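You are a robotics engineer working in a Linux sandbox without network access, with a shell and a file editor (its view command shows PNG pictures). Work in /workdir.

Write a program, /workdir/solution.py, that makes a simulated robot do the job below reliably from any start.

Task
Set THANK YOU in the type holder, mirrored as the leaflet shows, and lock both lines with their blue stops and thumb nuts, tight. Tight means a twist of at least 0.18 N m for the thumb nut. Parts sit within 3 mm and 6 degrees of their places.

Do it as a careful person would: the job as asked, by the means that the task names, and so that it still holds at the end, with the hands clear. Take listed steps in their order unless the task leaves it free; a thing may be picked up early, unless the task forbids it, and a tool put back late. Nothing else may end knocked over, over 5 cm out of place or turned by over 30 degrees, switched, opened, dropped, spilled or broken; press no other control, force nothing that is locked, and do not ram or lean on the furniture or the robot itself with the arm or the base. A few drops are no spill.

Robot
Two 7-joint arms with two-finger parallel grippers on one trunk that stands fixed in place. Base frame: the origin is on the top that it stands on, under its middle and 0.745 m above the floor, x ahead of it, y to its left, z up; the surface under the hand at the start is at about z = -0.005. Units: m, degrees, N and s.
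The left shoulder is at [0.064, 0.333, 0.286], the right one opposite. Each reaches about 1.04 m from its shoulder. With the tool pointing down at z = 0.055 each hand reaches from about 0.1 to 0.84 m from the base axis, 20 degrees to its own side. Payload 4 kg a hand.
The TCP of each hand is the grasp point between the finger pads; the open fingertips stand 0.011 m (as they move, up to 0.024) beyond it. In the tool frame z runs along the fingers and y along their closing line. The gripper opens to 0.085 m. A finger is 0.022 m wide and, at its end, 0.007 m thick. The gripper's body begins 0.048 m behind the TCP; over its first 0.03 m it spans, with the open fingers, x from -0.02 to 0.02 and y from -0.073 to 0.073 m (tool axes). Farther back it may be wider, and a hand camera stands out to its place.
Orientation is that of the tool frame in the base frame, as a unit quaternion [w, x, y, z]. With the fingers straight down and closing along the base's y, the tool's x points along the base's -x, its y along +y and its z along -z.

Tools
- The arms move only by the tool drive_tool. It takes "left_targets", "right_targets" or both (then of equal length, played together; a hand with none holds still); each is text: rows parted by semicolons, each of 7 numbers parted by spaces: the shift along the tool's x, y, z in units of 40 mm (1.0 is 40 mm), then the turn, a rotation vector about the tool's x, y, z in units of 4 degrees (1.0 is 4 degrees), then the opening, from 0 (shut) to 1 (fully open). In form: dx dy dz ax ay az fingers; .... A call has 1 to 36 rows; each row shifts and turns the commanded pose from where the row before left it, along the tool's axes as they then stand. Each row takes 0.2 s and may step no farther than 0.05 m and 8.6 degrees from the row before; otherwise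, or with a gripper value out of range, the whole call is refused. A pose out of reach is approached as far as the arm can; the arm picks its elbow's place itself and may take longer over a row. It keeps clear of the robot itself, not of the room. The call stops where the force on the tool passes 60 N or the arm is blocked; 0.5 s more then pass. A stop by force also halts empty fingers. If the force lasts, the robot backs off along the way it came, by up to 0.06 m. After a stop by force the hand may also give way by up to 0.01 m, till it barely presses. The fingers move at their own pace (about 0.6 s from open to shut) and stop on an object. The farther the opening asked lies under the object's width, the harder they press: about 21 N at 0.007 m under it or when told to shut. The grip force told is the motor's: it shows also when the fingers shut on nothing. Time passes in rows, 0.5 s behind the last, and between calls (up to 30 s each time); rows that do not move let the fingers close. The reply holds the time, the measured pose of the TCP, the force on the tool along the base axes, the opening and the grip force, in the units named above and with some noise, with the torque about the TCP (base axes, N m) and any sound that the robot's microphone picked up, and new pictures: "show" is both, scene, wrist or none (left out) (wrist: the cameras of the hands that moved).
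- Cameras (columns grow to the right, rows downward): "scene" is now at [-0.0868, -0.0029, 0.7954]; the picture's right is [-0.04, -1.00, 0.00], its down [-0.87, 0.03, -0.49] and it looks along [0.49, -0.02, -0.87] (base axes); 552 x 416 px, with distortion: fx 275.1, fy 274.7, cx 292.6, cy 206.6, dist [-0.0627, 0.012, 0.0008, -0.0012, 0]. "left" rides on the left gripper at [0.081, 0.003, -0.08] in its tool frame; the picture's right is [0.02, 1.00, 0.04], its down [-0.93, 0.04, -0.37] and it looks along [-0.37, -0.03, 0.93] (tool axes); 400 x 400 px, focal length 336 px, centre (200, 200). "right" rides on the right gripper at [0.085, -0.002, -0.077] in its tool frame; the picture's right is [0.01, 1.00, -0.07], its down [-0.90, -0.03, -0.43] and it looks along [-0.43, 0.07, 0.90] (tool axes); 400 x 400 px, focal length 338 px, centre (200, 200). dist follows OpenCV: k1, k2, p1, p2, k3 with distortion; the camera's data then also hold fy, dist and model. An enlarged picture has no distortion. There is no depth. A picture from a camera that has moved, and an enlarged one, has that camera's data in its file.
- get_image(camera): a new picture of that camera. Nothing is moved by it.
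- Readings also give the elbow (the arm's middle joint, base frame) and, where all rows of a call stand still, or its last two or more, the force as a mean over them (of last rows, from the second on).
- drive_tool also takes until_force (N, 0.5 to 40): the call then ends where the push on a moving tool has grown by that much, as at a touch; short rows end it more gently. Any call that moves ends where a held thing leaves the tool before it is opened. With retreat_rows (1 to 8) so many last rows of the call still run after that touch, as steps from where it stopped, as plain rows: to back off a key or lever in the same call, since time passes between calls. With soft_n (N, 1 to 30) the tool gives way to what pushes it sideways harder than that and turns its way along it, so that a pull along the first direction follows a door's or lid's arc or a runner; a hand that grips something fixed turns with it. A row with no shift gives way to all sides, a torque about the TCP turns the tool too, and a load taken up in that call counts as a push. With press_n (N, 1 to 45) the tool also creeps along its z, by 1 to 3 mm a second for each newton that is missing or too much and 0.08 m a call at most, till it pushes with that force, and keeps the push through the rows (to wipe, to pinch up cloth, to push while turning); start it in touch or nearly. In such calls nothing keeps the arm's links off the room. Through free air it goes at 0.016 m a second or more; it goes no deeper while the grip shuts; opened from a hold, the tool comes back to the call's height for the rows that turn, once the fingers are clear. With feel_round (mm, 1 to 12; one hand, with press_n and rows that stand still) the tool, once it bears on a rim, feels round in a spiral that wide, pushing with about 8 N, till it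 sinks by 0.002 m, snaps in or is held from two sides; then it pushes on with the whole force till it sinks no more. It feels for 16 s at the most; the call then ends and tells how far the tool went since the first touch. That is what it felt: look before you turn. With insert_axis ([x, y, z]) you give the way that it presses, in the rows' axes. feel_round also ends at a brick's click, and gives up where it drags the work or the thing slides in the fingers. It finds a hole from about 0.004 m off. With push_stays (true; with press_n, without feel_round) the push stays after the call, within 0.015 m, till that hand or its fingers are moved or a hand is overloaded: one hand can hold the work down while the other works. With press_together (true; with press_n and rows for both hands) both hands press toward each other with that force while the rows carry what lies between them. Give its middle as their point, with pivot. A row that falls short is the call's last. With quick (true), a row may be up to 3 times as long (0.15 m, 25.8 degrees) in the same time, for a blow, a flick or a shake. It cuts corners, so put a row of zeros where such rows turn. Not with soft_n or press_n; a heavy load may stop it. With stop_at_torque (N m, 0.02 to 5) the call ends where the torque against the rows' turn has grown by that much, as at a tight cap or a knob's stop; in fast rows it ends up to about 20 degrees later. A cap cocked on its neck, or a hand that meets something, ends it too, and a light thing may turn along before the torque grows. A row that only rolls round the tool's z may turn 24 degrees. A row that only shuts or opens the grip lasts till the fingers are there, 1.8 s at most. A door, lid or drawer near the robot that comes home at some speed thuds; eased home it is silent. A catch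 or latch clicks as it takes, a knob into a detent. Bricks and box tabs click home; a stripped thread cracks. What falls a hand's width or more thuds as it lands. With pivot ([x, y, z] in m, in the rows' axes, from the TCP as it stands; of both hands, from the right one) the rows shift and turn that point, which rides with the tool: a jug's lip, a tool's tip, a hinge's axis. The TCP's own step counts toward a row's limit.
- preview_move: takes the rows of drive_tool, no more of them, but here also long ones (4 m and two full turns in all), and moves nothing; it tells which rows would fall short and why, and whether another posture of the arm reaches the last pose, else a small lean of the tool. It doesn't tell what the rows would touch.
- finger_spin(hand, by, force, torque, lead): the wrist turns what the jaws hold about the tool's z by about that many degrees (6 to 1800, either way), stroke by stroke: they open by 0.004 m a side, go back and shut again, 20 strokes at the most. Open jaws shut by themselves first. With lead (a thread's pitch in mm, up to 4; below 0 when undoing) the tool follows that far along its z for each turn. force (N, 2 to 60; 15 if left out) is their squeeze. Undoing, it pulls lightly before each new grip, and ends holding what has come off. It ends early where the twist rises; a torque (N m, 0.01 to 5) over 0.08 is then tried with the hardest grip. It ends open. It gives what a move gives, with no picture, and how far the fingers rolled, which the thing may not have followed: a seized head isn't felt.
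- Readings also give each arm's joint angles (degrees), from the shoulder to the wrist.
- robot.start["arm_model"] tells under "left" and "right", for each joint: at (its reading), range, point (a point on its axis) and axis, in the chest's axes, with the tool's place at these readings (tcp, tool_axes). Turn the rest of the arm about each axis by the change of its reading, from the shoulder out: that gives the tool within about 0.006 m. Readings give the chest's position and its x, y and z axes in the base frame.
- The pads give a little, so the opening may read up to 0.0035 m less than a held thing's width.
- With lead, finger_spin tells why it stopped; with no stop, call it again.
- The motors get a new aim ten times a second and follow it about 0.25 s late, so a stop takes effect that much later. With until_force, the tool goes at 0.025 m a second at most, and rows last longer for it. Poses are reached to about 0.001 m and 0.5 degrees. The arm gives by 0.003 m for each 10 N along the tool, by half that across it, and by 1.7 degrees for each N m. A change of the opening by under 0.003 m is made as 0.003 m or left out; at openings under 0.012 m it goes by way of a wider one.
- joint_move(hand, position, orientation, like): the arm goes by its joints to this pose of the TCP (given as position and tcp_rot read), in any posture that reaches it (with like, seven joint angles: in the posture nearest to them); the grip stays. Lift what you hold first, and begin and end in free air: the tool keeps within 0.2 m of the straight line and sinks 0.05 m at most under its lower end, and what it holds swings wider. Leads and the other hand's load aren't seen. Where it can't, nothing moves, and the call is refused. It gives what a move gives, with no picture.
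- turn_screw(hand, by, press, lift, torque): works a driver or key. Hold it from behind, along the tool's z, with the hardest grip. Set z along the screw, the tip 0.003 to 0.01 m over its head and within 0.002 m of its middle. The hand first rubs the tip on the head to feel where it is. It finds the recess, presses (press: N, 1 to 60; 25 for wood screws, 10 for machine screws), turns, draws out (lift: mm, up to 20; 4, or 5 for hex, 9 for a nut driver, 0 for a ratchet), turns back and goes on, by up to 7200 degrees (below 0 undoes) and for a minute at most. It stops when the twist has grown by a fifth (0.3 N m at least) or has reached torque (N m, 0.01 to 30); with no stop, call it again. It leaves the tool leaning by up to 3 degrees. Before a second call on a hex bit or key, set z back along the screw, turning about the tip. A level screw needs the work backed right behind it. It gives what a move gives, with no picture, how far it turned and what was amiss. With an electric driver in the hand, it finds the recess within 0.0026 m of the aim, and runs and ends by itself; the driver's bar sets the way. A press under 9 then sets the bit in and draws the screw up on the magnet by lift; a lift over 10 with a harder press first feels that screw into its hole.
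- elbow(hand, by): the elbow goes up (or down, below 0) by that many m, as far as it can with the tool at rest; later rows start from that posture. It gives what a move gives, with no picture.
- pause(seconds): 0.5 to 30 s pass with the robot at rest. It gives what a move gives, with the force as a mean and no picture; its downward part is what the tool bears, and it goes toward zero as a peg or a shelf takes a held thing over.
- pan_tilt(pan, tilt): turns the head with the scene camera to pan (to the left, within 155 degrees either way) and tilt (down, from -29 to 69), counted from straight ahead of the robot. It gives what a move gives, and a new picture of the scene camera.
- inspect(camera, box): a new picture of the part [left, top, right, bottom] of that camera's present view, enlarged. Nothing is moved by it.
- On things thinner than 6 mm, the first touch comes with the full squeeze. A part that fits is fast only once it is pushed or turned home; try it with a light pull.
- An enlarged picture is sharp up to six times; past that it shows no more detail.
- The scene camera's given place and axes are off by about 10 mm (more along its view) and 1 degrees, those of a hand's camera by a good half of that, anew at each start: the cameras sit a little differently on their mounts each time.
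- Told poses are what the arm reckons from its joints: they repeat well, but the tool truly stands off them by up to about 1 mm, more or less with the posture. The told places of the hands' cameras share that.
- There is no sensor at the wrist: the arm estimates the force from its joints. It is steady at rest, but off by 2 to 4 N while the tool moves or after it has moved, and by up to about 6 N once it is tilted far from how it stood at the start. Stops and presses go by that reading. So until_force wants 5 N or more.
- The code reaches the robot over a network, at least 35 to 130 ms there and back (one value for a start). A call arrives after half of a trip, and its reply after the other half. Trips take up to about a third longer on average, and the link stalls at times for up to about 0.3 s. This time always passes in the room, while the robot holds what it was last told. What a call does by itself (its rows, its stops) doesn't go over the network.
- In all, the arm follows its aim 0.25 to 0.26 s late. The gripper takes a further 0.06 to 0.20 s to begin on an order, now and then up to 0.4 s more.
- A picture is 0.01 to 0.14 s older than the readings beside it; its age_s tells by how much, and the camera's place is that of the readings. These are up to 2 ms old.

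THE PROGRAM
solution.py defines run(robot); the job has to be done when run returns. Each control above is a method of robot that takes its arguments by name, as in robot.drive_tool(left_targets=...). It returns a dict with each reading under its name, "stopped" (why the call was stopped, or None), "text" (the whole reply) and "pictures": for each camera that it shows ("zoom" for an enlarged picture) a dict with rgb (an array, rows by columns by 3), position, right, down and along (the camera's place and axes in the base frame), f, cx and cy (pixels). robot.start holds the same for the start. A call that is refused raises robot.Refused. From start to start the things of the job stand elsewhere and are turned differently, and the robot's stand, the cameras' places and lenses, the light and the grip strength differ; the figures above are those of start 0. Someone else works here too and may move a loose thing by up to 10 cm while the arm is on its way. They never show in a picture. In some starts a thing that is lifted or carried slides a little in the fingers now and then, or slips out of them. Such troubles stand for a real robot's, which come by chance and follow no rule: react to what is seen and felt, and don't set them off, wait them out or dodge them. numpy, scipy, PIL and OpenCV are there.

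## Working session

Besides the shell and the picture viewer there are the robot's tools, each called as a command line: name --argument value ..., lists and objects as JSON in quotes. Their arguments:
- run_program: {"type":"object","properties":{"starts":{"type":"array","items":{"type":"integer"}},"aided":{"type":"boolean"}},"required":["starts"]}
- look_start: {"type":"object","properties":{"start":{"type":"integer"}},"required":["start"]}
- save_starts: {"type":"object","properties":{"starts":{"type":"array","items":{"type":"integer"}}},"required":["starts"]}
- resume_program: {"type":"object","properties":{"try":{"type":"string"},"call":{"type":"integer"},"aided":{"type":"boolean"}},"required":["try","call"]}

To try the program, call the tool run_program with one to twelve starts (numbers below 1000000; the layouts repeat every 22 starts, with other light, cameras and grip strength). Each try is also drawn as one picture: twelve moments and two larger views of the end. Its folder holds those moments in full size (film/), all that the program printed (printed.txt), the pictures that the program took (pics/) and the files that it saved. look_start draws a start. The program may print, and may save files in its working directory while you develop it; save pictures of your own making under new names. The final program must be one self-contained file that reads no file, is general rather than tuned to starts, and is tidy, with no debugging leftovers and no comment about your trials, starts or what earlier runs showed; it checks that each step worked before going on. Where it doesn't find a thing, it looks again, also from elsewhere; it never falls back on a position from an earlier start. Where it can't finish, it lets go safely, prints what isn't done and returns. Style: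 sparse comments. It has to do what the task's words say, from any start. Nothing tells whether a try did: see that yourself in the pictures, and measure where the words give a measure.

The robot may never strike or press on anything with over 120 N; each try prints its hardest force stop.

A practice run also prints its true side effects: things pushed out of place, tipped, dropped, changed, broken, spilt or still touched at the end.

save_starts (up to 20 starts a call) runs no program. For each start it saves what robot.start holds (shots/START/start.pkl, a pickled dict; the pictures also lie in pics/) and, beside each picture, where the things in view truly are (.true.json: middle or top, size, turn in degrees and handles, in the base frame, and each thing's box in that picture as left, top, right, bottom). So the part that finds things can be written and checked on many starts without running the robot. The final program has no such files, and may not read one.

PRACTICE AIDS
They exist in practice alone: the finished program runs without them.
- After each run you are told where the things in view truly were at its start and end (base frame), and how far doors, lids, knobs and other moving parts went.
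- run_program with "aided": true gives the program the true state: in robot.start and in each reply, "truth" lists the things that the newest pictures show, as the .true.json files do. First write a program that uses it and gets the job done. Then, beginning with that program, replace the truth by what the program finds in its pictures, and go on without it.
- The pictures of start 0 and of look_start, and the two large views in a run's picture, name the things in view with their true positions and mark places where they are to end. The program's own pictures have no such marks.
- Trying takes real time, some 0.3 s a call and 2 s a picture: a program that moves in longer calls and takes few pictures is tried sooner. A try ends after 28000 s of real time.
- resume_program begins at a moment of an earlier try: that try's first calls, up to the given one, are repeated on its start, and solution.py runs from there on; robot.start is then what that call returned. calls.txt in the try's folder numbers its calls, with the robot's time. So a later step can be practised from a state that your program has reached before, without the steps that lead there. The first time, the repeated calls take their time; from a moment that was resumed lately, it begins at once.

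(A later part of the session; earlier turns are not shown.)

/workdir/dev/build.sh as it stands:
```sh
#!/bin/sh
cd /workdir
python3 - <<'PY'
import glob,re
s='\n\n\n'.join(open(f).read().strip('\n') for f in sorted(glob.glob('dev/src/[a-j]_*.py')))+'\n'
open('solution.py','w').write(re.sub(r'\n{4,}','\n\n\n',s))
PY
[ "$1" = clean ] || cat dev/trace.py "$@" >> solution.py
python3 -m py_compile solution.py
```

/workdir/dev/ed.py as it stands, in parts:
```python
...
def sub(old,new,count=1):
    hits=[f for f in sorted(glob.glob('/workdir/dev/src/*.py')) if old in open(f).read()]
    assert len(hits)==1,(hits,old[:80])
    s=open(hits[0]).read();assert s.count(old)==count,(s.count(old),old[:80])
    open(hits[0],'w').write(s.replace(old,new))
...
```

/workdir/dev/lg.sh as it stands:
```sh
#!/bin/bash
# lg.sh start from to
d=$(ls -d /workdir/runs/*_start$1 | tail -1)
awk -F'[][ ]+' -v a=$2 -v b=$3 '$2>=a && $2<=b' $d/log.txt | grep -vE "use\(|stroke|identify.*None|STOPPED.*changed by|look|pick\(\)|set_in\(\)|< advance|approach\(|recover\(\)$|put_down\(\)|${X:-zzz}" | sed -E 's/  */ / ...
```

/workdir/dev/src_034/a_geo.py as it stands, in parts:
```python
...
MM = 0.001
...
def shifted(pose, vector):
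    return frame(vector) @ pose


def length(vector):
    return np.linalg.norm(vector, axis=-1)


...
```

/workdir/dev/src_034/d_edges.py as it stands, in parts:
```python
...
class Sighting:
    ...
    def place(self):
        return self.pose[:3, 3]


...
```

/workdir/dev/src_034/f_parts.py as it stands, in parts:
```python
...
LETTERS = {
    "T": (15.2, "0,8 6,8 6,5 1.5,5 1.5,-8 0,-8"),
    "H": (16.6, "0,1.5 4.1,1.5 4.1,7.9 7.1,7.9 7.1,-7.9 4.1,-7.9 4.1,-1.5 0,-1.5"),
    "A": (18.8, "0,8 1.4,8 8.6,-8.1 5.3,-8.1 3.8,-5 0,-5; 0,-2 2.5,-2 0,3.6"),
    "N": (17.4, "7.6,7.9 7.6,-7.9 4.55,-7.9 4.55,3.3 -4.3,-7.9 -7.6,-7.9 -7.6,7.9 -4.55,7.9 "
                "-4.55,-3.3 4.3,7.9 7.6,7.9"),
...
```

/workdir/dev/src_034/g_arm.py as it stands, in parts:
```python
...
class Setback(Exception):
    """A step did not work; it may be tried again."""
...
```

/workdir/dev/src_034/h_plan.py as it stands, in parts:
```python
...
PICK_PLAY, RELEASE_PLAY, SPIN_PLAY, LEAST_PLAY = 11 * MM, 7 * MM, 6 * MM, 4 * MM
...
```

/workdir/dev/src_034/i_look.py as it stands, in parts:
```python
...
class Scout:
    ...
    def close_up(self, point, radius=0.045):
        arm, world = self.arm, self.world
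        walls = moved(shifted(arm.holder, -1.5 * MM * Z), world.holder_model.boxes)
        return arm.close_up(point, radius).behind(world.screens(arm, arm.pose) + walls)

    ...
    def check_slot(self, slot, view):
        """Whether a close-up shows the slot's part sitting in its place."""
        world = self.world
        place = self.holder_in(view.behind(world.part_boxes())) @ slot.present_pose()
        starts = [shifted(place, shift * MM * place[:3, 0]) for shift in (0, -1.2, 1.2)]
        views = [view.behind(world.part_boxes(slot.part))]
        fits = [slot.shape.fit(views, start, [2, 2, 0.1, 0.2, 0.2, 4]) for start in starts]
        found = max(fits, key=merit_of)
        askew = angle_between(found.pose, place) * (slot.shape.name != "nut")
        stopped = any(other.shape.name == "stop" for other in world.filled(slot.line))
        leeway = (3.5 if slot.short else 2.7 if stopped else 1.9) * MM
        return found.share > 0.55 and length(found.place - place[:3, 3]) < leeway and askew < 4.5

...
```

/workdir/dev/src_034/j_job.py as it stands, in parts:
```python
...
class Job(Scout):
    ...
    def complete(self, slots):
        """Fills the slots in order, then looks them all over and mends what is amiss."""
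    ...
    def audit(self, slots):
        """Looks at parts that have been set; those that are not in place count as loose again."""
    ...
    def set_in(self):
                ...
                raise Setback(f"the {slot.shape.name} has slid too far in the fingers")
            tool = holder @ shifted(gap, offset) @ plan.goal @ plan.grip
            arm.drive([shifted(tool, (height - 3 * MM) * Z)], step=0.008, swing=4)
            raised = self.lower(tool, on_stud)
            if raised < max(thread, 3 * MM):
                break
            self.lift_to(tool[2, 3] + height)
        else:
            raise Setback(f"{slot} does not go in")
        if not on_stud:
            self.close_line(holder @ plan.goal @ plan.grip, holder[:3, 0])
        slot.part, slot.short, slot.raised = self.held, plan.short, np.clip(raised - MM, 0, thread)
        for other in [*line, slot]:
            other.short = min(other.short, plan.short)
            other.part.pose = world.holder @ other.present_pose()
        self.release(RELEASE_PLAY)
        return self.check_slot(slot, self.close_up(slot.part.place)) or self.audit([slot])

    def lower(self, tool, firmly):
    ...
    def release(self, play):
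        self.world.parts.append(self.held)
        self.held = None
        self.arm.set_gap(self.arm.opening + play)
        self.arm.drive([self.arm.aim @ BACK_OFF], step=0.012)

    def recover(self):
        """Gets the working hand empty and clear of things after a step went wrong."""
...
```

```bash
cd /workdir && N=70 W=190 dev/lg.sh 160 205 302; echo; N=40 W=190 dev/lg.sh 116 195 260
```

```text
[ 205] lower([ 355.7 -111.4 21.1]h-60.0l0.2, True) = -0.0003246 at [ 356.2 -111.6 20.8]h-60.1l0.3 F[-1. 0.6 2.3] open20.4 
[ 207] < put_down = False 
[ 207] advance(the H of line 1)
[ 207] find(H, [ 0.356 -0.1121 0.0034]) = <H [ 356. -112.1 3.4] yaw-60.0 tilt0 s1.00 m130> 
[ 207] choose_plan(the H of line 1) = <plan right c96 grip[15.9 0. 24.9] lean30 -> the H of line 1> 
[ 209] SHORT [ 98.4 750.9 397.8]h84.5l0.6 goal [ 92.4 748.1 396.2]h85.1l0.0 [-62 16 33 73 -8 94 9]
[ 209] travel([-76.8 705.9 450. ]h110.0l0.0) !! the left arm fell short
[ 209] < use !! the left arm fell short
[ 210] recover()  
[ 210] advance(the H of line 1)
[ 210] find(H, [ 0.356 -0.1121 0.0034]) = <H [ 356. -112.1 3.4] yaw-60.0 tilt0 s1.00 m130> 
[ 210] choose_plan(the H of line 1) = <plan right c96 grip[15.9 0. 24.9] lean30 -> the H of line 1> 
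[ 211] travel([-76.8 705.9 450. ]h110.0l0.0)  j[-80 14 44 67 -10 102 10] 
[ 215] travel([ 401.6 -191.1 88.7]h120.0l30.0)  j[ -9 38 -13 111 -25 49 136] 
[ 218] id = <H [ 355.7 -112.8 3.4] yaw-59.6 tilt0 s1.00 m219> 
[ 218] < approach = <H [ 355.7 -112.8 3.4] yaw-59.6 tilt0 s1.00 m130> 
[ 220] reach_in([ 363.7 -126.5 28.3]h120.4l30.0)  at [ 363.8 -125.9 28.1]h120.6l30.1 F[ 0.2 -1.5 -0.2] open31.4 
[ 222] < pick  at [ 364.2 -126.6 68.4]h120.6l30.0 F[ 0. 0.7 -0.2] open20.4 
[ 223] travel([125.7 211. 89. ]h94.6l30.0)  j[ 68 36 -14 115 -44 1 60] 
[ 225] check_hold() = view225 grip [16. 0.2 25. ]h-180.0l30.0 
[ 227] lower([126. 211.4 39. ]h94.5l30.0, False) = 0.0006534 at [125.8 210.9 39.7]h94.9l30.2 F[0.5 0.2 0.5] open20.4 
[ 230] close_line([124.6 229.8 39. ]h94.5l30.0, [-0.0775 0.997 0. ])  at [124.7 229.2 39.7]h94.4l30.1 F[-0.2 1.2 4.7] open20.4 
[ 233] SLOT the H of line 1 view233 True [-0.7 0.05] dz0.0 a0.1 s0.98
[ 233] < set_in = True 
[ 233] advance(the A of line 1)
[ 233] find(A, None) = <A [ 24.1 542.7 3.4] yaw-83.3 tilt0 s0.99 m136> 
[ 233] choose_plan(the A of line 1) = <plan left c71 grip[-15.4 0. 25.2] lean40 -> the A of line 1> 
[ 237] travel([ -76.8 -705.9 450. ]h-110.0l0.0)  j[-73 16 56 67 -14 103 14] 
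[ 239] travel([ 18.8 588.8 120. ]h96.7l40.0)  j[-86 41 18 103 -7 78 11] 
[ 242] id = <A [ 23.6 541.9 3.4] yaw-83.1 tilt0 s0.93 m218> 
[ 242] < approach = <A [ 23.6 541.9 3.4] yaw-83.1 tilt0 s0.99 m136> 
[ 244] reach_in([ 21.7 557.2 28.6]h96.9l40.0)  at [ 21.4 556.5 28.2]h96.9l39.8 F[ 0.1 2.1 -0.1] open31.4 
[ 246] < pick  at [ 21.5 556.8 68.1]h96.9l39.7 F[-1. 1.9 -1.2] open20.4 
[ 248] travel([126.1 211.3 90.2]h-85.5l40.0)  j[ 62 36 -17 129 16 58 -8] 
[ 250] check_hold() = view250 grip [-14.9 -0.2 25.3]h-180.0l39.9 
[ 252] lower([126.3 212.2 40. ]h-85.4l39.9, False) = 0.002141 at [126.1 212. 42.1]h-85.3l39.9 F[-1.6 2. 0.2] open20.4 
[ 256] close_line([122.2 262.5 40. ]h-85.4l39.9, [-0.0804 0.9968 0. ])  at [122.5 257. 40. ]h-85.1l39.9 F[-1.6 1.7 -0.2] open20.4 
[ 259] SLOT the A of line 1 view259 False [-1.22 -0. ] dz0.0 a0.2 s0.49
[ 259] audit([the A of line 1])
[ 260] travel([198.7 314.8 172.1]h-129.4l28.0)  j[-52 13 -37 133 -7 60 148] 
[ 261] SLOT the A of line 1 view261 False [-1.89 0.08] dz0.0 a0.2 s0.53
[ 262] travel([182.7 259.2 178.8]h-129.2l14.0)  j[-30 0 -48 136 -5 57 116] 
[ 263] SLOT the A of line 1 view263 False [-1.44 0.01] dz0.0 a0.3 s0.47
[ 264] travel([165.5 388.1 144.4]h-41.6l42.0)  j[-77 25 -11 135 -13 60 126] 
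[ 265] SLOT the A of line 1 view265 False [ 0.75 -0.17] dz0.0 a0.9 s0.51
[ 265] < audit = False 
[ 265] < set_in = False 
[ 265] advance(the A of line 1)
[ 265] find(A, [0.121 0.2766 0.0152]) = <A [120.5 276.3 14.1] yaw94.6 tilt0 s0.99 m136> 
[ 265] choose_plan(the A of line 1) = <plan left c59 grip[-15.4 0. 25.2] lean40 -> the A of line 1> 
[ 266] travel([124.2 230. 130.7]h-85.4l40.0)  j[ 56 30 -24 130 16 64 -9] 
[ 269] id = <A [121.3 272.6 14.1] yaw94.6 tilt0 s0.95 m208> 
[ 269] < approach = <A [121.3 272.6 14.1] yaw94.6 tilt0 s0.99 m136> 
[ 271] reach_in([122.5 257.3 39.3]h-85.4l40.0)  at [122.5 258. 39.2]h-85.3l40.0 F[-0.7 1.2 0.6] open30.3 
[ 273] < pick  at [122.4 257.4 79.6]h-85.4l39.9 F[-2. 1.7 -1.2] open20.4 
[ 274] travel([122.3 259.4 90.4]h-85.5l40.0)  j[ 58 36 -21 137 20 52 -13] 
[ 276] check_hold() = view276 grip [-15.3 -0.2 24.1]h180.0l42.2 
[ 278] lower([122.5 260.1 39. ]h-85.5l42.2, False) = 0.0006597 at [122.1 260.1 39.7]h-86.0l42.2 F[-1.8 0.6 0.9] open20.4 
[ 281] close_line([122.3 262.6 39. ]h-85.5l42.2, [-0.078 0.997 0. ])  at [122.5 262.6 39. ]h-85.0l42.2 F[-2.6 -0.2 1. ] open20.4 
[ 284] SLOT the A of line 1 view284 True [-0.36 -0.23] dz0.0 a0.6 s0.95
[ 284] < set_in = True 
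[ 284] advance(the N of line 1)
[ 284] find(N, None) = <N [192.4 641.2 3.4] yaw-0.1 tilt0 s0.98 m126> 
[ 284] choose_plan(the N of line 1) = <plan left c52 grip[14.5 0. 24.9] lean30 -> the N of line 1> 
[ 285] travel([221.5 641.2 123.7]h-0.1l30.0)  j[-35 35 14 105 16 62 38] 
[ 288] id = <N [192.1 642.3 3.4] yaw0.7 tilt0 s0.89 m174> 
[ 288] < approach = <N [192.1 642.3 3.4] yaw0.7 tilt0 s0.98 m126> 
[ 290] reach_in([206.6 642.4 28.3]h0.7l30.0)  at [206. 642.4 28.2]h0.5l29.9 F[-1. -1. -0.9] open31.4 
[ 292] < pick  at [206.5 642.6 68.4]h0.3l30.2 F[-0.3 0.8 -0.2] open20.4 
[ 293] travel([123.7 241.8 90.6]h-85.5l30.0)  j[ 54 28 -23 140 20 45 -11] 

[ 196] lower([ 346.8 -111.7 23.9]h-60.0l1.0, True) = -0.0007116 at [ 346.3 -110.9 23.2]h-60.0l1.0 F[-1. -1.5 -0.6] open20.5 
[ 198] < put_down = False 
[ 198] advance(the H of line 1)
[ 198] find(H, [ 0.3471 -0.1116 0.0048]) = <H [ 347.1 -111.6 4.8] yaw-60.0 tilt0 s0.91 m112> 
[ 198] choose_plan(the H of line 1) = <plan left c90 grip[ 8.1 0. 29.4] lean30 -> the H of line 1> 
[ 199] travel([ 364.9 -142.4 81.8]h-60.0l30.0)  j[ 56 76 -8 22 8 112 1] 
[ 200] id = <H [ 347.1 -110.7 4.8] yaw-59.3 tilt0 s0.96 m110> 
[ 200] < approach = <H [ 347.1 -110.7 4.8] yaw-59.3 tilt0 s0.91 m112> 
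[ 202] reach_in([ 351.2 -117.7 34.2]h-59.3l30.0)  at [ 350.9 -118.1 33.9]h-59.2l29.9 F[ 0. -0.1 -2.1] open31.7 
[ 204] < pick  at [ 351.3 -117.9 73.5]h-59.3l29.8 F[ 0. 0.8 -2.7] open20.5 
[ 205] travel([126.1 219. 94.2]h-85.6l30.0)  j[ 60 28 -17 136 16 49 -5] 
[ 207] check_hold() = view207 grip [ 8.4 -0.2 29.8]h0.0l30.7 
[ 209] lower([125.7 218.5 44.5]h-85.6l30.7, False) = 0.02352 at [126.2 219. 68. ]h-85.5l30.5 F[-1.1 -1.4 -2.5] open20.5 
[ 212] check_hold() = view212 grip [ 8.4 -0.1 29.9]h0.0l30.6 
[ 214] lower([126.1 217.4 44.5]h-85.5l30.6, False) = 0.001092 at [125.8 217.2 45.6]h-85.4l30.6 F[-2. -2.4 -0.8] open20.5 
[ 217] close_line([124.6 237.1 44.5]h-85.5l30.6, [-0.0775 0.997 0. ])  at [124.7 235.5 45.4]h-85.4l30.8 F[-1.7 -1.9 4. ] open20.5 
[ 220] SLOT the H of line 1 view220 True [ 0.63 -0.02] dz0.0 a0.4 s0.95
[ 220] < set_in = True 
[ 220] advance(the A of line 1)
[ 220] find(A, None) = <A [ 25.2 543.4 4.8] yaw-83.5 tilt0 s0.97 m124> 
[ 220] choose_plan(the A of line 1) = <plan left c59 grip[-15.4 0. 25.2] lean40 -> the A of line 1> 
[ 222] travel([ 19.9 589.5 121.4]h96.5l40.0)  j[-85 41 19 103 -7 78 12] 
[ 225] id = <A [ 23.2 545.1 4.8] yaw-84.8 tilt0 s0.97 m168> 
[ 225] < approach = <A [ 23.2 545.1 4.8] yaw-84.8 tilt0 s0.97 m124> 
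[ 227] reach_in([ 21.8 560.4 30. ]h95.2l40.0)  at [ 21.6 561. 29.8]h95.0l40.1 F[ 1.7 -1.3 -1.1] open31.7 
[ 229] < pick  at [ 21.4 561. 70.2]h95.1l40.0 F[ 0.5 -2.2 -2.8] open20.5 
[ 231] travel([126.8 210.5 89.9]h-85.6l40.0)  j[ 63 37 -16 128 16 58 -8] 
[ 233] check_hold() = view233 grip [-16.2 -0.3 25.8]h180.0l40.9 
[ 235] lower([126.9 210.5 40.5]h-85.8l40.9, False) = 0.001581 at [126.9 210.8 42.1]h-85.7l40.8 F[ 0.3 -1.1 -3.1] open20.5 
[ 239] close_line([123.1 260.9 40.5]h-85.8l40.9, [-0.0743 0.9972 0. ])  at [122.9 258.3 40.7]h-85.7l40.8 F[-0.8 -3.8 7.4] open20.5 
[ 242] SLOT the A of line 1 view242 True [-0.83 0.13] dz0.0 a0.6 s0.93
[ 242] < set_in = True 
[ 242] advance(the N of line 1)
[ 242] find(N, None) = <N [193.7 641.3 4.8] yaw-0.3 tilt0 s0.98 m126> 
[ 242] choose_plan(the N of line 1) = <plan left c53 grip[15.1 0. 25.9] lean30 -> the N of line 1> 
[ 243] travel([223.5 641.2 126.2]h-0.3l30.0)  j[-32 35 19 105 14 62 40] 
[ 246] id = <N [194.8 643. 4.8] yaw-0.2 tilt0 s0.90 m226> 
[ 246] < approach = <N [194.8 643. 4.8] yaw-0.2 tilt0 s0.98 m126> 
[ 248] reach_in([209.9 642.9 30.7]h-0.2l30.0)  at [210.1 643.4 30.2]h-0.2l30.3 F[ 1.6 -0.9 -0.2] open31.7 
[ 250] < pick  at [210.4 643.1 70.7]h0.0l29.9 F[ 0.2 -0.4 -0.8] open20.5 
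```

```bash
cd /workdir && sed -n 215,366p dev/src/h_plan.py; ls runs/036_start160/*.pkl | sed 's/.*v0*//; s/.pkl//' | awk '$1>235 && $1<300' | tr '\n' ' '
```

```text
    def costs(self, arm, tools, gaps, obstacles, lean_cost):
        """How awkward it is to stand at each tool pose and to come and go from there."""
        flat = tools.reshape(-1, 4, 4)
        lean = lean_of(flat)
        cost = np.where(handy(flat), lean_cost * lean * (1 + (lean / 60) ** 3), np.inf)
        close = obstacles.near(flat[:, :3, 3].mean(0), np.ptp(flat[:, :3, 3], axis=0).max() / 2 + 0.05)

        def table(poses):
            room = Obstacles(obstacles.table).clearance(poses, finger_balls(gaps[0])[::6])
            return np.where(room > 0, 0, np.inf)

        def fingers(poses):
            room = np.min([close.clearance(poses, finger_balls(gap)) for gap in gaps], 0) / MM
            return np.where(room > 0.6, 2.5 * np.maximum(2.5 - room, 0), np.inf)

        def hand(poses):
            room = obstacles.arm_clearance(arm.base, poses, max(gaps)) / MM
            return np.where(room > 7, 0.5 * np.maximum(22 - room, 0), np.inf)

        def failed(poses):
            return sum(25 * (length(poses[:, :3, 3] - pose[:3, 3]) < 0.06) * (angle_between(poses, pose) < 8)
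                       for other, pose in self.failures if other is arm)

        tests = [table, lambda poses: strain(arm.base, poses), fingers, hand, failed,
                 lambda poses: 0.2 * strain(arm.base, poses @ BACK_OFF),
                 lambda poses: 0.2 * strain(arm.base, shifted(poses, 0.075 * Z)),
                 lambda poses: 0.2 * fingers(poses @ frame(-0.015 * Z)),
                 lambda poses: 0.2 * hand(poses @ BACK_OFF)]
        for test in tests:
            live = np.isfinite(cost)
            if live.any():
                cost[live] += test(flat[live])
        return cost.reshape(tools.shape[:-2])

    def pick_costs(self, arm, part, grips):
        """For each grip: its cost, and the part's symmetry that gives it."""
        twins = part.shape.symmetries[:4 if part.shape.name == "nut" else 1]
        tools, gaps = part.pose @ twins[:, None] @ grips.tools, pick_gaps(part, grips.width)
        costs = self.costs(arm, tools, gaps, self.obstacles(arm, part), 0.25)
        return costs.min(0) + grips.costs, twins[costs.argmin(0)]

    def round_slot(self, arm, slot, short, part=None):
        """The obstacles at a slot. The fingers keep off the line, however it stands across its channel."""
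        line = self.filled(slot.line) * (slot.shape.name != "nut")
        obstacles = self.obstacles(arm, part, *(other.part for other in line))
        obstacles.boxes += [(self.holder @ shifted(other.pose, -min(short, other.short) * X),
                             other.shape.half + 3 * MM * Y) for other in line]
        return obstacles

    def fits(self, arm, plan):
        """Whether a part can still be set as it now sits in the fingers."""
        tool, obstacles = self.holder @ plan.goal @ plan.grip, self.round_slot(arm, plan.slot, plan.short)
        return (obstacles.clearance(tool, finger_balls(plan.width)) > -0.7 * MM
                and obstacles.arm_clearance(arm.base, tool, plan.width) > 3 * MM)

    def place_costs(self, arm, slot, short, grips, part):
        """For each grip: the cost of setting a part in a slot, and its pose in the holder."""
        goals = shifted(slot.pose, -short * X) @ slot.shape.symmetries
        tools, gaps = self.holder @ goals[:, None] @ grips.tools, [grips.width, grips.width + RELEASE_PLAY]
        costs = self.costs(arm, tools, gaps, self.round_slot(arm, slot, short, part), 0.5)
        return costs.min(0), goals[costs.argmin(0)]

    def plan_setting(self, part, slot, active):
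        """The best way to take a part straight to its slot, and the arm and grips that suit the slot."""
        grips, plans, ideals = self.grips(slot.shape), [], []
        last = next(other for other in self.slots if other.shape.name == LINES[slot.line][-1])
        shorts = np.arange(0, max(slot.pose[0, 3] - last.pose[0, 3], 0) + MM, 8 * MM)
        for short, arm in itertools.product(shorts, self.arms):
            extra = 12 * (arm is not active) + 12 * (arm.holder is None) + 20 * (short > 0) + 0.2 * short / MM
            if short and any(ideal.cost < extra + 25 for ideal in ideals):
                continue
            place, goals = self.place_costs(arm, slot, short, grips, part)
            allowed = grips.tools[variety(grips.tools, place + grips.costs)]
            ideals.append(Plan(np.min(place + grips.costs) + extra, arm, allowed, grips.width, slot.pose))
            if part.legible and np.isfinite(place).any():
                pick, twins = self.pick_costs(arm, part, grips)
                k = np.argmin(pick + place)
                plans.append(Plan(pick[k] + place[k] + extra, arm, twins[k] @ grips.tools[k], grips.width,
                                  goals[k] @ inverse(twins[k]), slot, short))
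        return cheapest(plans), cheapest(ideals)

    def free_spots(self, arm, taker):
        """A few bare places, with their costs, for one arm to put a part and the taker to fetch it."""
        room = self.map.room()
        cells, room = self.map.cells[room > 0.035], room[room > 0.035]
        around = self.obstacles(arm)
        clear = Obstacles(-1, around.boxes, around.rods).distance(cells + 0.01 * Z)
        cost = 200 * np.maximum(0.12 - clear, 0) + 400 * np.maximum(0.07 - room, 0)
        cost += 15 * length(cells - self.holder[:3, 3]) + np.where(clear > 0.04, 0, np.inf)
        cost += 150 * np.maximum(0.12 - cells[:, 0], 0)
        cost += sum(30 * (length(cells - pose[:3, 3]) < 0.1) for _, pose in self.failures)
        for other in (arm, taker):
            cost += 300 * np.maximum(abs(length(cells - other.base) - 0.46) - 0.1, 0)
        spots = []
        while len(spots) < 3 and np.isfinite(cost).any():
            spots.append((cost.min(), cells[np.argmin(cost)]))
            cost[length(cells - spots[-1][1]) < 0.08] = np.inf
        return spots

    def plan_rest(self, arm, taker, part, tools, costs, width, wanted=()):
        """The best of some grips and the best free place to put a part: as upright as it can be, and so
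        that the taker can go on with it, in the end by one of the wanted grips."""
        plans, obstacles, gaps = [], self.obstacles(arm, part), [width, width + PICK_PLAY]
        spots, headings = self.free_spots(arm, taker), turn(Z, np.arange(0, 360, 20))
        for effort, lying, onward in self.rests(part.shape):
            if any(plan.cost < effort for plan in plans):
                break
            held, upright = lying @ tools, part.shape.is_upright(lying)
            chosen = variety(tools, np.where(over_table(held, width), costs + lean_of(held) / 4, np.inf))[:14]
            onward = wanted if upright else onward
            for spot_cost, spot in spots if len(chosen) else ():
                goals = frame(spot, headings) @ lying
                later = np.full(len(goals), float(effort))
                if len(onward):
                    fetch = self.costs(taker, goals[:, None] @ onward, gaps, self.obstacles(taker, part), 0)
                    later += np.minimum(fetch.min(1), 160)
                later *= 1 + part.relays / 2
                later += spot_cost + 12 * abs(goals[:, :3, 0 if upright else 2] @ unit(spot - taker.base))
                total = self.costs(arm, goals[:, None] @ tools[chosen], gaps, obstacles, 0.25)
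                total += costs[chosen] + later[:, None]
                g, k = np.unravel_index(np.argmin(total), total.shape)
                plans.append(Plan(total[g, k], arm, tools[chosen[k]], width, goals[g], taker=taker))
        return cheapest(plans)

    def plan_relay(self, part, taker, wanted=()):
        plans = []
        for arm, across in itertools.product(self.arms, ACROSS):
            grips = self.grips(part.shape, across)
            pick, twins = self.pick_costs(arm, part, grips)
            pick += 20 * (arm is not taker) + 4 * (across is not ACROSS_Y)
            good = np.isfinite(pick)
            if good.any():
                tools = (twins @ grips.tools)[good]
                plans.append(self.plan_rest(arm, taker, part, tools, pick[good], grips.width, wanted))
        return cheapest(plans)

    def plan_strokes(self, slot, active):
        """The arm and grip that turn a nut farthest without meeting the stop's head."""
        grips, plans, angles = self.grips(slot.shape), [], np.arange(-60, 61, 3)
        nut, gaps = self.holder @ slot.pose, [grips.width, grips.width + SPIN_PLAY]
        for arm in self.arms:
            obstacles = self.obstacles(arm, slot.part)
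            obstacles.boxes = [(pose, half + 0.8 * MM) for pose, half in obstacles.boxes]
            rough = grips.costs + self.costs(arm, nut @ grips.tools, gaps, obstacles, 0.5)
            for k in [k for k in np.argsort(rough)[:60] if np.isfinite(rough[k])]:
                tools = nut @ frame(axes=turn(Z, angles)) @ grips.tools[k]
                runs, _ = ndimage.label(np.isfinite(self.costs(arm, tools, gaps, obstacles, 0)))
                free = angles[runs == runs[len(angles) // 2]]
                cost = rough[k] + 900 / (np.ptp(free) + 1) + 8 * (arm is not active)
                plans.append(Plan(cost, arm, grips.tools[k], grips.width, nut, slot, sweep=free[[-1, 0]]))
        return cheapest(plans)
240 242 250 259 261 263 265 267 269 276 284 286 288 295 
```

```bash
cd /workdir && awk -F'[][ ]+' '$2>=251 && $2<=259' runs/036_start160/log.txt | cut -c1-250; sed -n 251,258p runs/036_start160/calls.txt | cut -c1-260; echo; cat dev/src/g_arm.py
```

```text
[ 252    648s]     lower(pose[126.3 212.2  40. ]h-85.4l39.9, False) = 0.002141 at pose[126.1 212.   42.1]h-85.3l39.9 F[-1.6  2.   0.2] open20.4 
[ 256    663s]     close_line(pose[122.2 262.5  40. ]h-85.4l39.9, [-0.0804  0.9968  0.    ]) = None at pose[122.5 257.   40. ]h-85.1l39.9 F[-1.6  1.7 -0.2] open20.4 
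[ 259    666s]     SLOT the A of line 1 view259 False [-1.22 -0.  ] dz0.0 a0.2 s0.49
[ 259    666s]     audit([the A of line 1])
[ 259    666s]       look([0.1433 0.2818 0.0203], [0.24, 0.28], [-0.0997 -0.008  -1.    ])
251 644.3 s drive_tool
252 648.3 s drive_tool
253 649.5 s drive_tool
254 657.2 s drive_tool
255 661.6 s drive_tool
256 663.2 s drive_tool
257 664.3 s drive_tool
258 666.3 s drive_tool


# ---------------------------------------------------------------- motion

CRUISE = 0.09
DETOURS = sorted(itertools.product((0, 0.03, 0.07, 0.12, 0.2, 0.28), (0, -0.06, 0.06, -0.14, 0.14, -0.25)),
                 key=lambda detour: detour[0] + abs(detour[1]))


class Setback(Exception):
    """A step did not work; it may be tried again."""


class Arm:
    """One arm, with the pose last commanded (aim) and its latest readings."""

    def __init__(self, robot, side):
        self.robot, self.side = robot, side
        self.sign = 1 if side == "left" else -1
        self.base = np.array(robot.start["arm_model"][side]["point"][0]) * [1, 1, 0]
        self.read(robot.start)
        self.aim, self.gap = self.pose, min(self.opening, FULL_GAP)
        picture = robot.start["pictures"].get(side) or robot.get_image(camera=side)["pictures"][side]
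        self.lens = View(picture)
        self.told_mount = inverse(self.pose) @ self.lens.told
        self.fix = np.eye(4)
        self.holder = None
        self.park = from_polar(self.base, [110 * self.sign, 0.4, TALLEST + 0.15, 0, 0, 0])
        self.working = False

    def read(self, reply):
        def reading(name):
            return np.array(reply[f"{self.side}_{name}"], float)

        axes = Rotation.from_quat(np.roll(reading("tcp_rot"), -1)).as_matrix()
        self.pose = frame(reading("position"), axes)
        self.joints, self.elbow = reading("joint angles"), reading("elbow")
        self.force, self.opening = reading("wrist_force"), float(reading("opening"))
        return reply

    def mount(self):
        return self.told_mount @ self.fix

    def rods(self):
        """Where this arm is in the other's way. The working arm is parked before the other moves."""
        tool = self.park if self.working else self.pose
        elbow = elbow_up(self.base, tool)[1] if self.working else self.elbow
        shoulder, wrist = self.base + SHOULDER_Z * Z, apply(tool, -HAND * Z)
        return [(shoulder, elbow, 0.062), (elbow, wrist, 0.06), (wrist, apply(tool, -0.04 * Z), 0.09)]

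    def rows(self, poses, step, swing):
        """Rows that lead from the aim through the poses, and the pose after each row."""
        rows, stations, here = [], [], self.aim
        for goal in poses:
            way = goal[:3, 3] - here[:3, 3]
            spin = Rotation.from_matrix(here[:3, :3].T @ goal[:3, :3]).as_rotvec()
            count = int(np.ceil(max(length(way) / step, np.degrees(length(spin)) / swing, 1)))
            for _ in range(count):
                shift = here[:3, :3].T @ way / count
                numbers = [*shift / 0.04, *np.degrees(spin) / count / 4, self.gap / FULL_GAP]
                rows.append(" ".join(f"{number:.5f}" for number in numbers))
                here = here @ nudge([*shift, *spin / count])
                stations.append(here)
        return rows, stations

    def drive(self, poses, step=0.035, swing=7.5, gap=None, touching=False, **options):
        """Drives through the poses, and tells if it stopped at a touch. In free air the arm is
        left to settle, and the next move is reckoned from where it then stands."""
        if gap is not None:
            self.gap = float(np.clip(gap, 0, FULL_GAP))
        rows, stations = self.rows([*poses] + [poses[-1]] * (0 if touching else 2), step, swing)
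        for first in range(0, len(rows), 36):
            targets = {f"{self.side}_targets": ";".join(rows[first:first + 36])}
            stopped = self.read(self.robot.drive_tool(**targets, **options))["stopped"]
            goal = stations[first:first + 36][-1]
            ended = first + 36 >= len(rows)
            miss = max(length((self.pose - goal)[:3, 3]) / (5 * MM), angle_between(self.pose, goal) / 2)
            short = miss > (1 if ended else 3)
            self.aim = self.pose if stopped or (short or ended) and not touching else goal
            if stopped and options:
                return True
            if stopped or short and not touching:
                raise Setback(stopped or f"the {self.side} arm fell short")
        return False

    def set_gap(self, gap):
        self.drive([self.aim] * 2, gap=gap, touching=True)

    def raise_elbow(self):
        if abs(self.joints[2]) > 20:
            rise = elbow_up(self.base, self.pose)[1][2] - self.elbow[2]
            if rise > 0.01:
                with suppress(self.robot.Refused):
                    self.read(self.robot.elbow(hand=self.side, by=rise))

    def take_posture(self, tool):
        """Goes by the joints to a pose, in the posture that the plans reckon with."""
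        like = elbow_up(self.base, tool)[0] * [-self.sign, 1, 1, 1, self.sign, 1, self.sign]
        orientation = np.roll(Rotation.from_matrix(tool[:3, :3]).as_quat(), 1)
        reply = self.read(self.robot.joint_move(hand=self.side, position=tool[:3, 3].tolist(),
                                                orientation=orientation.tolist(), like=like.tolist()))
        self.aim = self.pose if reply["stopped"] else tool

    def photo(self):
        picture = self.robot.get_image(camera=self.side)["pictures"][self.side]
        return View(picture, self.fix, hand_screens(self.pose, self.opening))

    def close_up(self, point, radius=0.045):
        """An enlarged picture of the ball of that radius round a point."""
        lens = self.lens
        lens.told = self.pose @ self.told_mount
        lens.correct(self.fix)
        half = int(np.clip(radius * lens.pixels_per_m(point), lens.width / 12 + 1, lens.width / 2))
        u, v = np.clip(lens.project(point), half, lens.width - half).astype(int).tolist()
        reply = self.robot.inspect(camera=self.side, box=[u - half, v - half, u + half, v + half])
        return View(reply["pictures"]["zoom"], self.fix, hand_screens(self.pose, self.opening))


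def plan_route(base, start, goal, obstacles, gap, load=None):
    """The lowest clear way that rises from the start, swings round and sinks to the goal."""
    ends = to_polar(base, np.stack([start, goal]))
    tips = finger_balls(gap) if load is None else np.concatenate([finger_balls(gap), load])
    low = ends[:, 2].min()
    if length((goal - start)[:2, 3]) > 0.06:
        low = max(low, obstacles.table + CRUISE * (obstacles.table < 0.1))

    def clearance(tools):
        return np.minimum(obstacles.arm_clearance(base, tools, gap), obstacles.clearance(tools, tips))

    def leg(a, b, bulge=0.0):
        change, way = b - a, length((from_polar(base, b) - from_polar(base, a))[:3, 3])
        sweep = max(abs(change[0]) + length(change[3:5]), abs(change[0] + change[5]))
        shares = np.linspace(0, 1, int(max(sweep / 7, way / 0.03)) + 2)[1:]
        polar = a + np.outer(shares, change)
        polar[:, 1] += bulge * np.sqrt(np.sin(np.pi * shares).clip(0))
        return list(polar) if change.any() else []

    def raised(height):
        return np.where(np.arange(6) == 2, np.maximum(ends, height), ends)

    def ways():
        for lift, bulge in DETOURS:
            up, down = raised(low + lift)
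            yield leg(ends[0], up) + leg(up, down, bulge) + leg(down, ends[1])
        for lift, radius in itertools.product((0.1, 0.2, 0.33), (0.45, 0.3, 0.19)):
            up, down = raised(low)
            upright = raised(low + lift)
            upright[:, [1, 3, 4, 5]] = radius, 0, 0, np.copysign(80, ends[:, 5].sum())
            yield sum(itertools.starmap(leg, itertools.pairwise([ends[0], up, *upright, down, ends[1]])), [])

    at_ends = clearance(np.stack([start, goal])).min() - 2 * MM
    for needed in (0.02, 0.006):
        for polar in ways():
            tools = from_polar(base, polar)
            flex = abs(elbow_up(base, tools)[0][:, 5])
            if flex.max() < 115 and clearance(tools).min() > min(needed, at_ends):
                return [*tools[:-1], goal]
    return None


def viewpoints(arm, target, distance):
    """Tool poses of many headings and leans from which the hand's camera looks at a point."""
    leans = [np.eye(3)] + [turn(turn(Z, side) @ X, lean)
                           for lean in (14, 28, 42) for side in range(0, 360, 45)]
    headings = pointing_down(bearing(target - arm.base) + np.arange(-140, 141, 20))
    axes = (np.array(leans)[:, None] @ headings).reshape(-1, 3, 3)
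    return frame(target - axes @ apply(arm.mount(), distance * unit(Z - 0.08 * Y)), axes)
```

```bash
cd /workdir && cat > dev/t40.py <<'EOF'
import glob,re,collections,numpy as np
d=collections.defaultdict(list)
for f in glob.glob('runs/0[23]*_start*/log.txt'):
    if int(f[5:8])<24: continue
    for l in open(f):
        m=re.search(r'SLOT the (.*) of line \d view(\d+) (True|False) \[\s*(\S+)\s+(\S+?)\s*\] dz\S+ a(\S+) s(\S+)',l)
        if m:
            k=m[1] if len(m[1])>1 else 'letter'
            d[k,m[3]].append((float(m[7]),float(m[4]),f[5:-8],m[1],m[2]))
for k,v in sorted(d.items()):
    s=np.array([x[0] for x in v])
    print(k,len(v),np.round(np.percentile(s,[0,1,5,25,50,100]),2))
for x in sorted(d['letter','True'])[:25]: print(x)
print()
for x in sorted(d['letter','False'])[-25:]: print(x)
EOF
python3 dev/t40.py; sed -n 1,150p dev/src/d_edges.py | grep -n "def \|class \|merit"; grep -n "def look" -A32 dev/src/i_look.py
```

```text
('letter', 'False') 40 [0.4  0.42 0.47 0.52 0.84 0.98]
('letter', 'True') 2291 [0.56 0.72 0.79 0.86 0.9  1.  ]
('long spacing block', 'True') 289 [0.76 0.8  0.87 0.98 1.   1.  ]
('nut', 'False') 2 [0.67 0.67 0.67 0.69 0.72 0.76]
('nut', 'True') 168 [0.67 0.7  0.74 0.79 0.85 0.96]
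('short spacing block', 'False') 1 [0.43 0.43 0.43 0.43 0.43 0.43]
('short spacing block', 'True') 291 [0.57 0.81 0.92 0.97 0.99 1.  ]
('stop', 'True') 425 [0.78 0.84 0.9  0.96 0.98 1.  ]
(0.56, 0.68, '028_start28', 'H', '313')
(0.6, 0.04, '031_start2', 'H', '235')
(0.66, -0.33, '034_start19', 'H', '276')
(0.66, -0.15, '026_start18', 'H', '204')
(0.67, -0.67, '030_start8', 'N', '566')
(0.67, -0.52, '026_start2', 'N', '200')
(0.67, -0.37, '026_start2', 'H', '162')
(0.67, -0.26, '033_start7', 'O', '294')
(0.67, 0.14, '031_start2', 'U', '1283')
(0.69, -0.62, '034_start19', 'U', '448')
(0.69, -0.5, '031_start3', 'N', '219')
(0.69, -0.5, '034_start19', 'N', '364')
(0.69, 0.07, '026_start2', 'O', '898')
(0.69, 0.13, '031_start2', 'U', '575')
(0.7, -0.77, '027_start32', 'U', '363')
(0.7, -0.58, '034_start19', 'O', '421')
(0.7, -0.53, '031_start2', 'N', '273')
(0.7, -0.49, '026_start19', 'N', '189')
(0.7, -0.13, '026_start19', 'U', '322')
(0.71, -0.59, '030_start3', 'N', '193')
(0.71, -0.46, '031_start2', 'O', '409')
(0.71, -0.29, '026_start2', 'O', '461')
(0.71, -0.17, '032_start18', 'O', '287')
(0.72, -0.22, '027_start32', 'H', '162')
(0.72, 0.18, '034_start19', 'A', '450')

(0.79, 2.96, '028_start50', 'H', '223')
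(0.8, 2.56, '028_start50', 'H', '338')
(0.81, 2.83, '028_start50', 'H', '227')
(0.82, 2.99, '028_start50', 'H', '229')
(0.83, 2.95, '028_start50', 'H', '221')
(0.84, 2.41, '028_start50', 'H', '315')
(0.84, 2.5, '028_start50', 'H', '313')
(0.85, 3.03, '028_start50', 'H', '225')
(0.86, 3.29, '028_start50', 'H', '219')
(0.87, -2.44, '026_start19', 'K', '221')
(0.87, 2.63, '028_start50', 'H', '311')
(0.87, 2.85, '028_start50', 'H', '305')
(0.88, -2.54, '026_start19', 'K', '209')
(0.89, 2.51, '028_start50', 'H', '334')
(0.9, -2.59, '026_start19', 'K', '213')
(0.9, 2.74, '028_start50', 'H', '336')
(0.91, -1.82, '031_start6', 'A', '335')
(0.91, 2.82, '028_start50', 'H', '217')
(0.92, -2.3, '026_start19', 'K', '217')
(0.92, 2.47, '028_start50', 'H', '340')
(0.93, -2.62, '026_start19', 'K', '219')
(0.95, -2.37, '031_start11', 'K', '318')
(0.95, 2.21, '028_start50', 'H', '303')
(0.96, 2.75, '028_start28', 'H', '311')
(0.98, 2.65, '028_start28', 'H', '309')
3:def strokes_along(lines, spacing):
14:def nearest_edges(view, strokes, senses, reach):
33:def clearness(contrast):
37:class Model:
41:    def __init__(self, lines_by_sense, spacing, scale, boxes=()):
49:    def facing(self, view, pose):
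52:    def match(self, view, pose, reach):
59:    def rate(self, views, pose):
60:        shares, merit = [], 0.0
67:            merit += own @ (hit * np.clip(0.5 + 6 * contrast, 0, 1) - 0.3 * (1 - hit))
68:        return Sighting(self, pose, min(shares), merit)
70:    def fit(self, views, pose, spreads, reaches=(6, 4, 3, 2), axes=np.eye(3)):
95:class Sighting:
101:    merit: float = 0.0
108:    def place(self):
112:def merit_of(sighting):
113:    return sighting.merit
116:class EdgeMap:
121:    def __init__(self, view, point, radius):
136:    def slide(self, shape, pose, normal=Z):
77:    def look(self, target, distances, direction=-Z, heading=None, size=0.02):
78-        """Points the hand's camera at a target, as nearly along a direction as it can."""
79-        tools, cameras, cost = self.stands(target, distances)
80-        cost += np.degrees(np.arccos(np.clip(unit(target - cameras[:, :3, 3]) @ unit(direction), -1, 1)))
81-        if heading is not None and len(tools):
82-            cost += 0.6 * abs(to_polar(self.arm.base, tools)[:, 5] - heading)
83-        clear = (k for k in np.argsort(cost) if not screened(
84-            target + size * CUBE[1::3], cameras[k, :3, 3], self.world.screens(self.arm, tools[k])).any())
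85-        for k in itertools.islice(clear, 4):
86-            with suppress(Setback):
87-                self.travel(tools[k])
88-                return True
89-        return False
90-
91-    def photo(self):
92-        return self.arm.photo().behind(self.world.screens(self.arm, self.arm.pose))
93-
94-    def close_up(self, point, radius=0.045):
95-        arm, world = self.arm, self.world
96-        walls = moved(shifted(arm.holder, -1.5 * MM * Z), world.holder_model.boxes)
97-        return arm.close_up(point, radius).behind(world.screens(arm, arm.pose) + walls)
98-
99-    def scene_views(self):
100-        yield View(self.robot.get_image(camera="scene")["pictures"]["scene"])
101-        for pan in (0, -60, 60, -120, 120):
102-            yield View(self.robot.pan_tilt(pan=pan, tilt=60)["pictures"]["scene"])
103-
104-    def find_holder(self, first_view):
105-        """Spots the holder with the head's camera, and makes sure of it with a hand's."""
106-        for scene in itertools.chain([first_view], self.scene_views()):
107-            for likeness, pose in spot_holder(scene, [0.25, 0, 0.012], 0.7, 0.004):
108-                if likeness > 0.45 and self.confirm_holder(apply(pose, HOLDER_MIDDLE)):
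109-                    return
```

```bash
cd /workdir && cat > dev/e.py <<'EOF'
from ed import *
sub('''        starts = [shifted(place, shift * MM * place[:3, 0]) for shift in (0, -1.2, 1.2)]
''','''        steps = range(-6 if slot.shape.name in LETTERS else -1, 2)
        starts = [shifted(place, 1.2 * MM * step * place[:3, 0]) for step in steps]
''')
sub('''        return found.share > 0.55 and length(found.place - place[:3, 3]) < leeway''','''        return found.share > 0.62 and length(found.place - place[:3, 3]) < leeway''')
sub('''        else:
            raise Setback(f"{slot} does not go in")
        if not on_stud:
''','''        else:
            return self.mend(line)
        if not on_stud:
''')
sub('''        self.release(RELEASE_PLAY)
        return self.check_slot(slot, self.close_up(slot.part.place)) or self.audit([slot])
''','''        stand = arm.pose
        self.release(RELEASE_PLAY)
        seen = self.check_slot(slot, self.close_up(slot.part.place)) or self.audit([slot])
        world.failures += [(arm, stand)] * (not seen)
        return seen

    def mend(self, line):
        """For a part that does not go in: puts it down, and sees to the parts that are in its line."""
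        self.recover()
        self.complete(line)
        return False
''')
EOF
python3 dev/e.py; grep -n "LETTERS *=" dev/src/*.py; cat dev/show.py | head -30; grep -n "def holder_in" -A16 dev/src/i_look.py; grep -n "def find(" -A32 dev/src/i_look.py
```

```text
dev/src/f_parts.py:12:LETTERS = {
exec(open('/workdir/dev/dv.py').read())
cols=int(sys.argv[1]);k=float(sys.argv[2]);ims=[]
for a in sys.argv[3:]:
    r,ns=a.split(':')
    for n in ns.split(','): ims.append(label(cv2.resize(lv(r,int(n)).rgb,None,fx=k,fy=k,interpolation=cv2.INTER_CUBIC if k>1 else cv2.INTER_AREA),f'{r[-8:]}:{n}'))
save('a',tile(ims,cols))
371:    def holder_in(self, view):
372-        """The holder's pose as a close-up from the working arm shows it."""
373-        holder, model = self.arm.holder, self.world.holder_model
374-        fits = [model.fit([view], holder @ frame(shift * MM), [1.5, 1.5, 0.1, 0, 0, 0.1], (4, 3, 2))
375-                for shift in CUBE[1::3] * 1.2]
376-        best = max(fits, key=merit_of)
377-        return best.pose if best.share > 0.45 else holder
378-
379-    def check_slot(self, slot, view):
380-        """Whether a close-up shows the slot's part sitting in its place."""
381-        world = self.world
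382-        place = self.holder_in(view.behind(world.part_boxes())) @ slot.present_pose()
383-        steps = range(-6 if slot.shape.name in LETTERS else -1, 2)
384-        starts = [shifted(place, 1.2 * MM * step * place[:3, 0]) for step in steps]
385-        views = [view.behind(world.part_boxes(slot.part))]
386-        fits = [slot.shape.fit(views, start, [2, 2, 0.1, 0.2, 0.2, 4]) for start in starts]
387-        found = max(fits, key=merit_of)
316:    def find(self, shape, last_seen):
317-        """A loose part of that shape, or else a letter that could be it."""
318-        world = self.world
319-
320-        def candidates():
321-            loose = world.loose_parts()
322-            return ([part for part in loose if part.shape is shape and part.legible]
323-                    or [part for part in loose if not part.legible and shape.name in LETTERS])
324-
325-        def enough():
326-            return len(candidates()) >= sum(slot.shape is shape and not slot.part for slot in world.slots)
327-
328-        self.lost = None if enough() else shape
329-        searches = self.searches(enough, last_seen)
330-        near = world.holder[:3, 3] if last_seen is None else last_seen
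331-        while enough() or any(searches) or candidates():
332-            part = min(candidates(), key=lambda part: (
333-                part.circled, round(abs(part.shape.half[0] - shape.half[0]) / MM),
334-                length(part.place - near) + 3 * max(0.85 - part.share, 0)))
335-            if part.legible or part.circled:
336-                return part
337-            self.read_letter(part)
338-        raise Unfinished(f"no {shape.name} was found")
339-
340-    def search_holder(self, found, near, slant):
341-        """Looks for parts lying on the holder. Its own edges mimic them, but not from two sides."""
342-        world = self.world
343-        points = apply(world.holder, np.outer([-20, -60, -100, -140], X * MM) + 8 * MM * Z)
344-        directions = [world.holder[:3, :3] @ (side * slant - Z) for side in (-1, 1)]
345-        for point in sorted(points, key=lambda point: length(point - near)):
346-            views = [self.close_up(point, 0.06).behind(world.part_boxes()) for direction in directions
347-                     if not found() and self.look(point, [0.22, 0.26], direction)]
348-            for spot in point + CUBE[1::3] * [0.013, 0.026, 0] @ world.holder[:3, :3].T:
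```

```bash
cd /workdir && dev/build.sh clean && cat dev/dv.py | head -30; grep -n "def make_shapes" -A8 dev/src/*.py; grep -E "calibrate" runs/036_start160/log.txt | cut -c1-220
```

```text
import glob,json,os,sys,pickle
for f in sorted(glob.glob('/workdir/dev/src/[a-y]_*.py')): exec(compile(open(f).read(),f,'exec'))
np.set_printoptions(suppress=True,precision=4,linewidth=170)
def loadpic(f):
    d=json.load(open(f[:-4]+'.json'));d['rgb']=cv2.imread(f)[:,:,::-1].copy();return d
def lastrun(start=None):
    return sorted(glob.glob('/workdir/runs/*'+('' if start is None else '_start%d'%start)))[-1]
def save(name,rgb): cv2.imwrite('/workdir/dev/'+name+'.png',np.ascontiguousarray(rgb[:,:,::-1]))
def tile(ims,cols):
    h=max(i.shape[0] for i in ims);w=max(i.shape[1] for i in ims)
    ims=[np.pad(i,((0,h-i.shape[0]),(0,w-i.shape[1]),(0,0))) for i in ims]
    while len(ims)%cols: ims.append(ims[0]*0)
    return np.vstack([np.hstack(ims[i:i+cols]) for i in range(0,len(ims),cols)])
def asview(d):
    v=View.__new__(View);v.__dict__.update(d);v._tones={};return v
def rd(run): 
    return run if '/' in str(run) else sorted(glob.glob('/workdir/runs/*_start%s'%run))[-1]
def lv(run,n):
    d=pickle.load(open(f'{rd(run)}/v{n:04d}.pkl','rb'));d['rgb']=cv2.imdecode(d.pop('png'),1);return asview(d)
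def overlay(v,f,size=None,col=(255,0,0),k=1):
    im=cv2.resize(v.rgb,None,fx=k,fy=k,interpolation=cv2.INTER_CUBIC)
    for f in (f if isinstance(f,list) else [f]):
      if f:
        P=apply(f.pose,f.shape.strokes[f.shape.facing(v,f.pose),0])
        for q in v.project(P[v.sees(P)]): cv2.circle(im,tuple(np.rint((q+.5)*k-.5).astype(int)),1,col,-1)
    return im if size is None else cv2.resize(im,(size,size),interpolation=cv2.INTER_AREA)
def label(im,t):
    im=np.ascontiguousarray(im).copy();cv2.putText(im,str(t),(2,14),0,.45,(0,0,0),3);cv2.putText(im,str(t),(2,14),0,.45,(255,255,255),1);return im
def ps(p): return f"{np.round(p[:3,3]*1e3,1)} {np.round(Rotation.from_matrix(p[:3,:3]).as_rotvec(degrees=True),2)}"
dev/src/f_parts.py:91:def make_shapes(scale):
dev/src/f_parts.py-92-    def block(width, height):
dev/src/f_parts.py-93-        x, z = width / 2, height / 2
dev/src/f_parts.py-94-        return prism([(-x, -z), (x, -z), (x, z), (-x, z)]), [box((-x, x), across, (-z, z))]
dev/src/f_parts.py-95-
dev/src/f_parts.py-96-    across, shapes = (-BODY_DEPTH / 2, BODY_DEPTH / 2), []
dev/src/f_parts.py-97-    for name, (width, text) in LETTERS.items():
dev/src/f_parts.py-98-        glyph = [np.array([[*point.split(","), TYPE_HEIGHT / 2 + RELIEF] for point in line.split()], float)
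dev/src/f_parts.py-99-                 for line in text.split(";")]
[  17     43s] calibrate()
[  31     65s] < calibrate = 0.9477 fix[-2.4 -2.5  7.4] [-0.62  0.19  0.09] holder pose[139.7 326.7  10.3]h94.6l0.0 (9.0s)
[ 178    416s]     calibrate()
[ 191    446s]     < calibrate = 0.9477 fix[-6.9  1.2 16.3] [-0.67 -0.14 -0.37] holder pose[140.3 326.9  11.5]h94.5l0.0 (11.1s)
```

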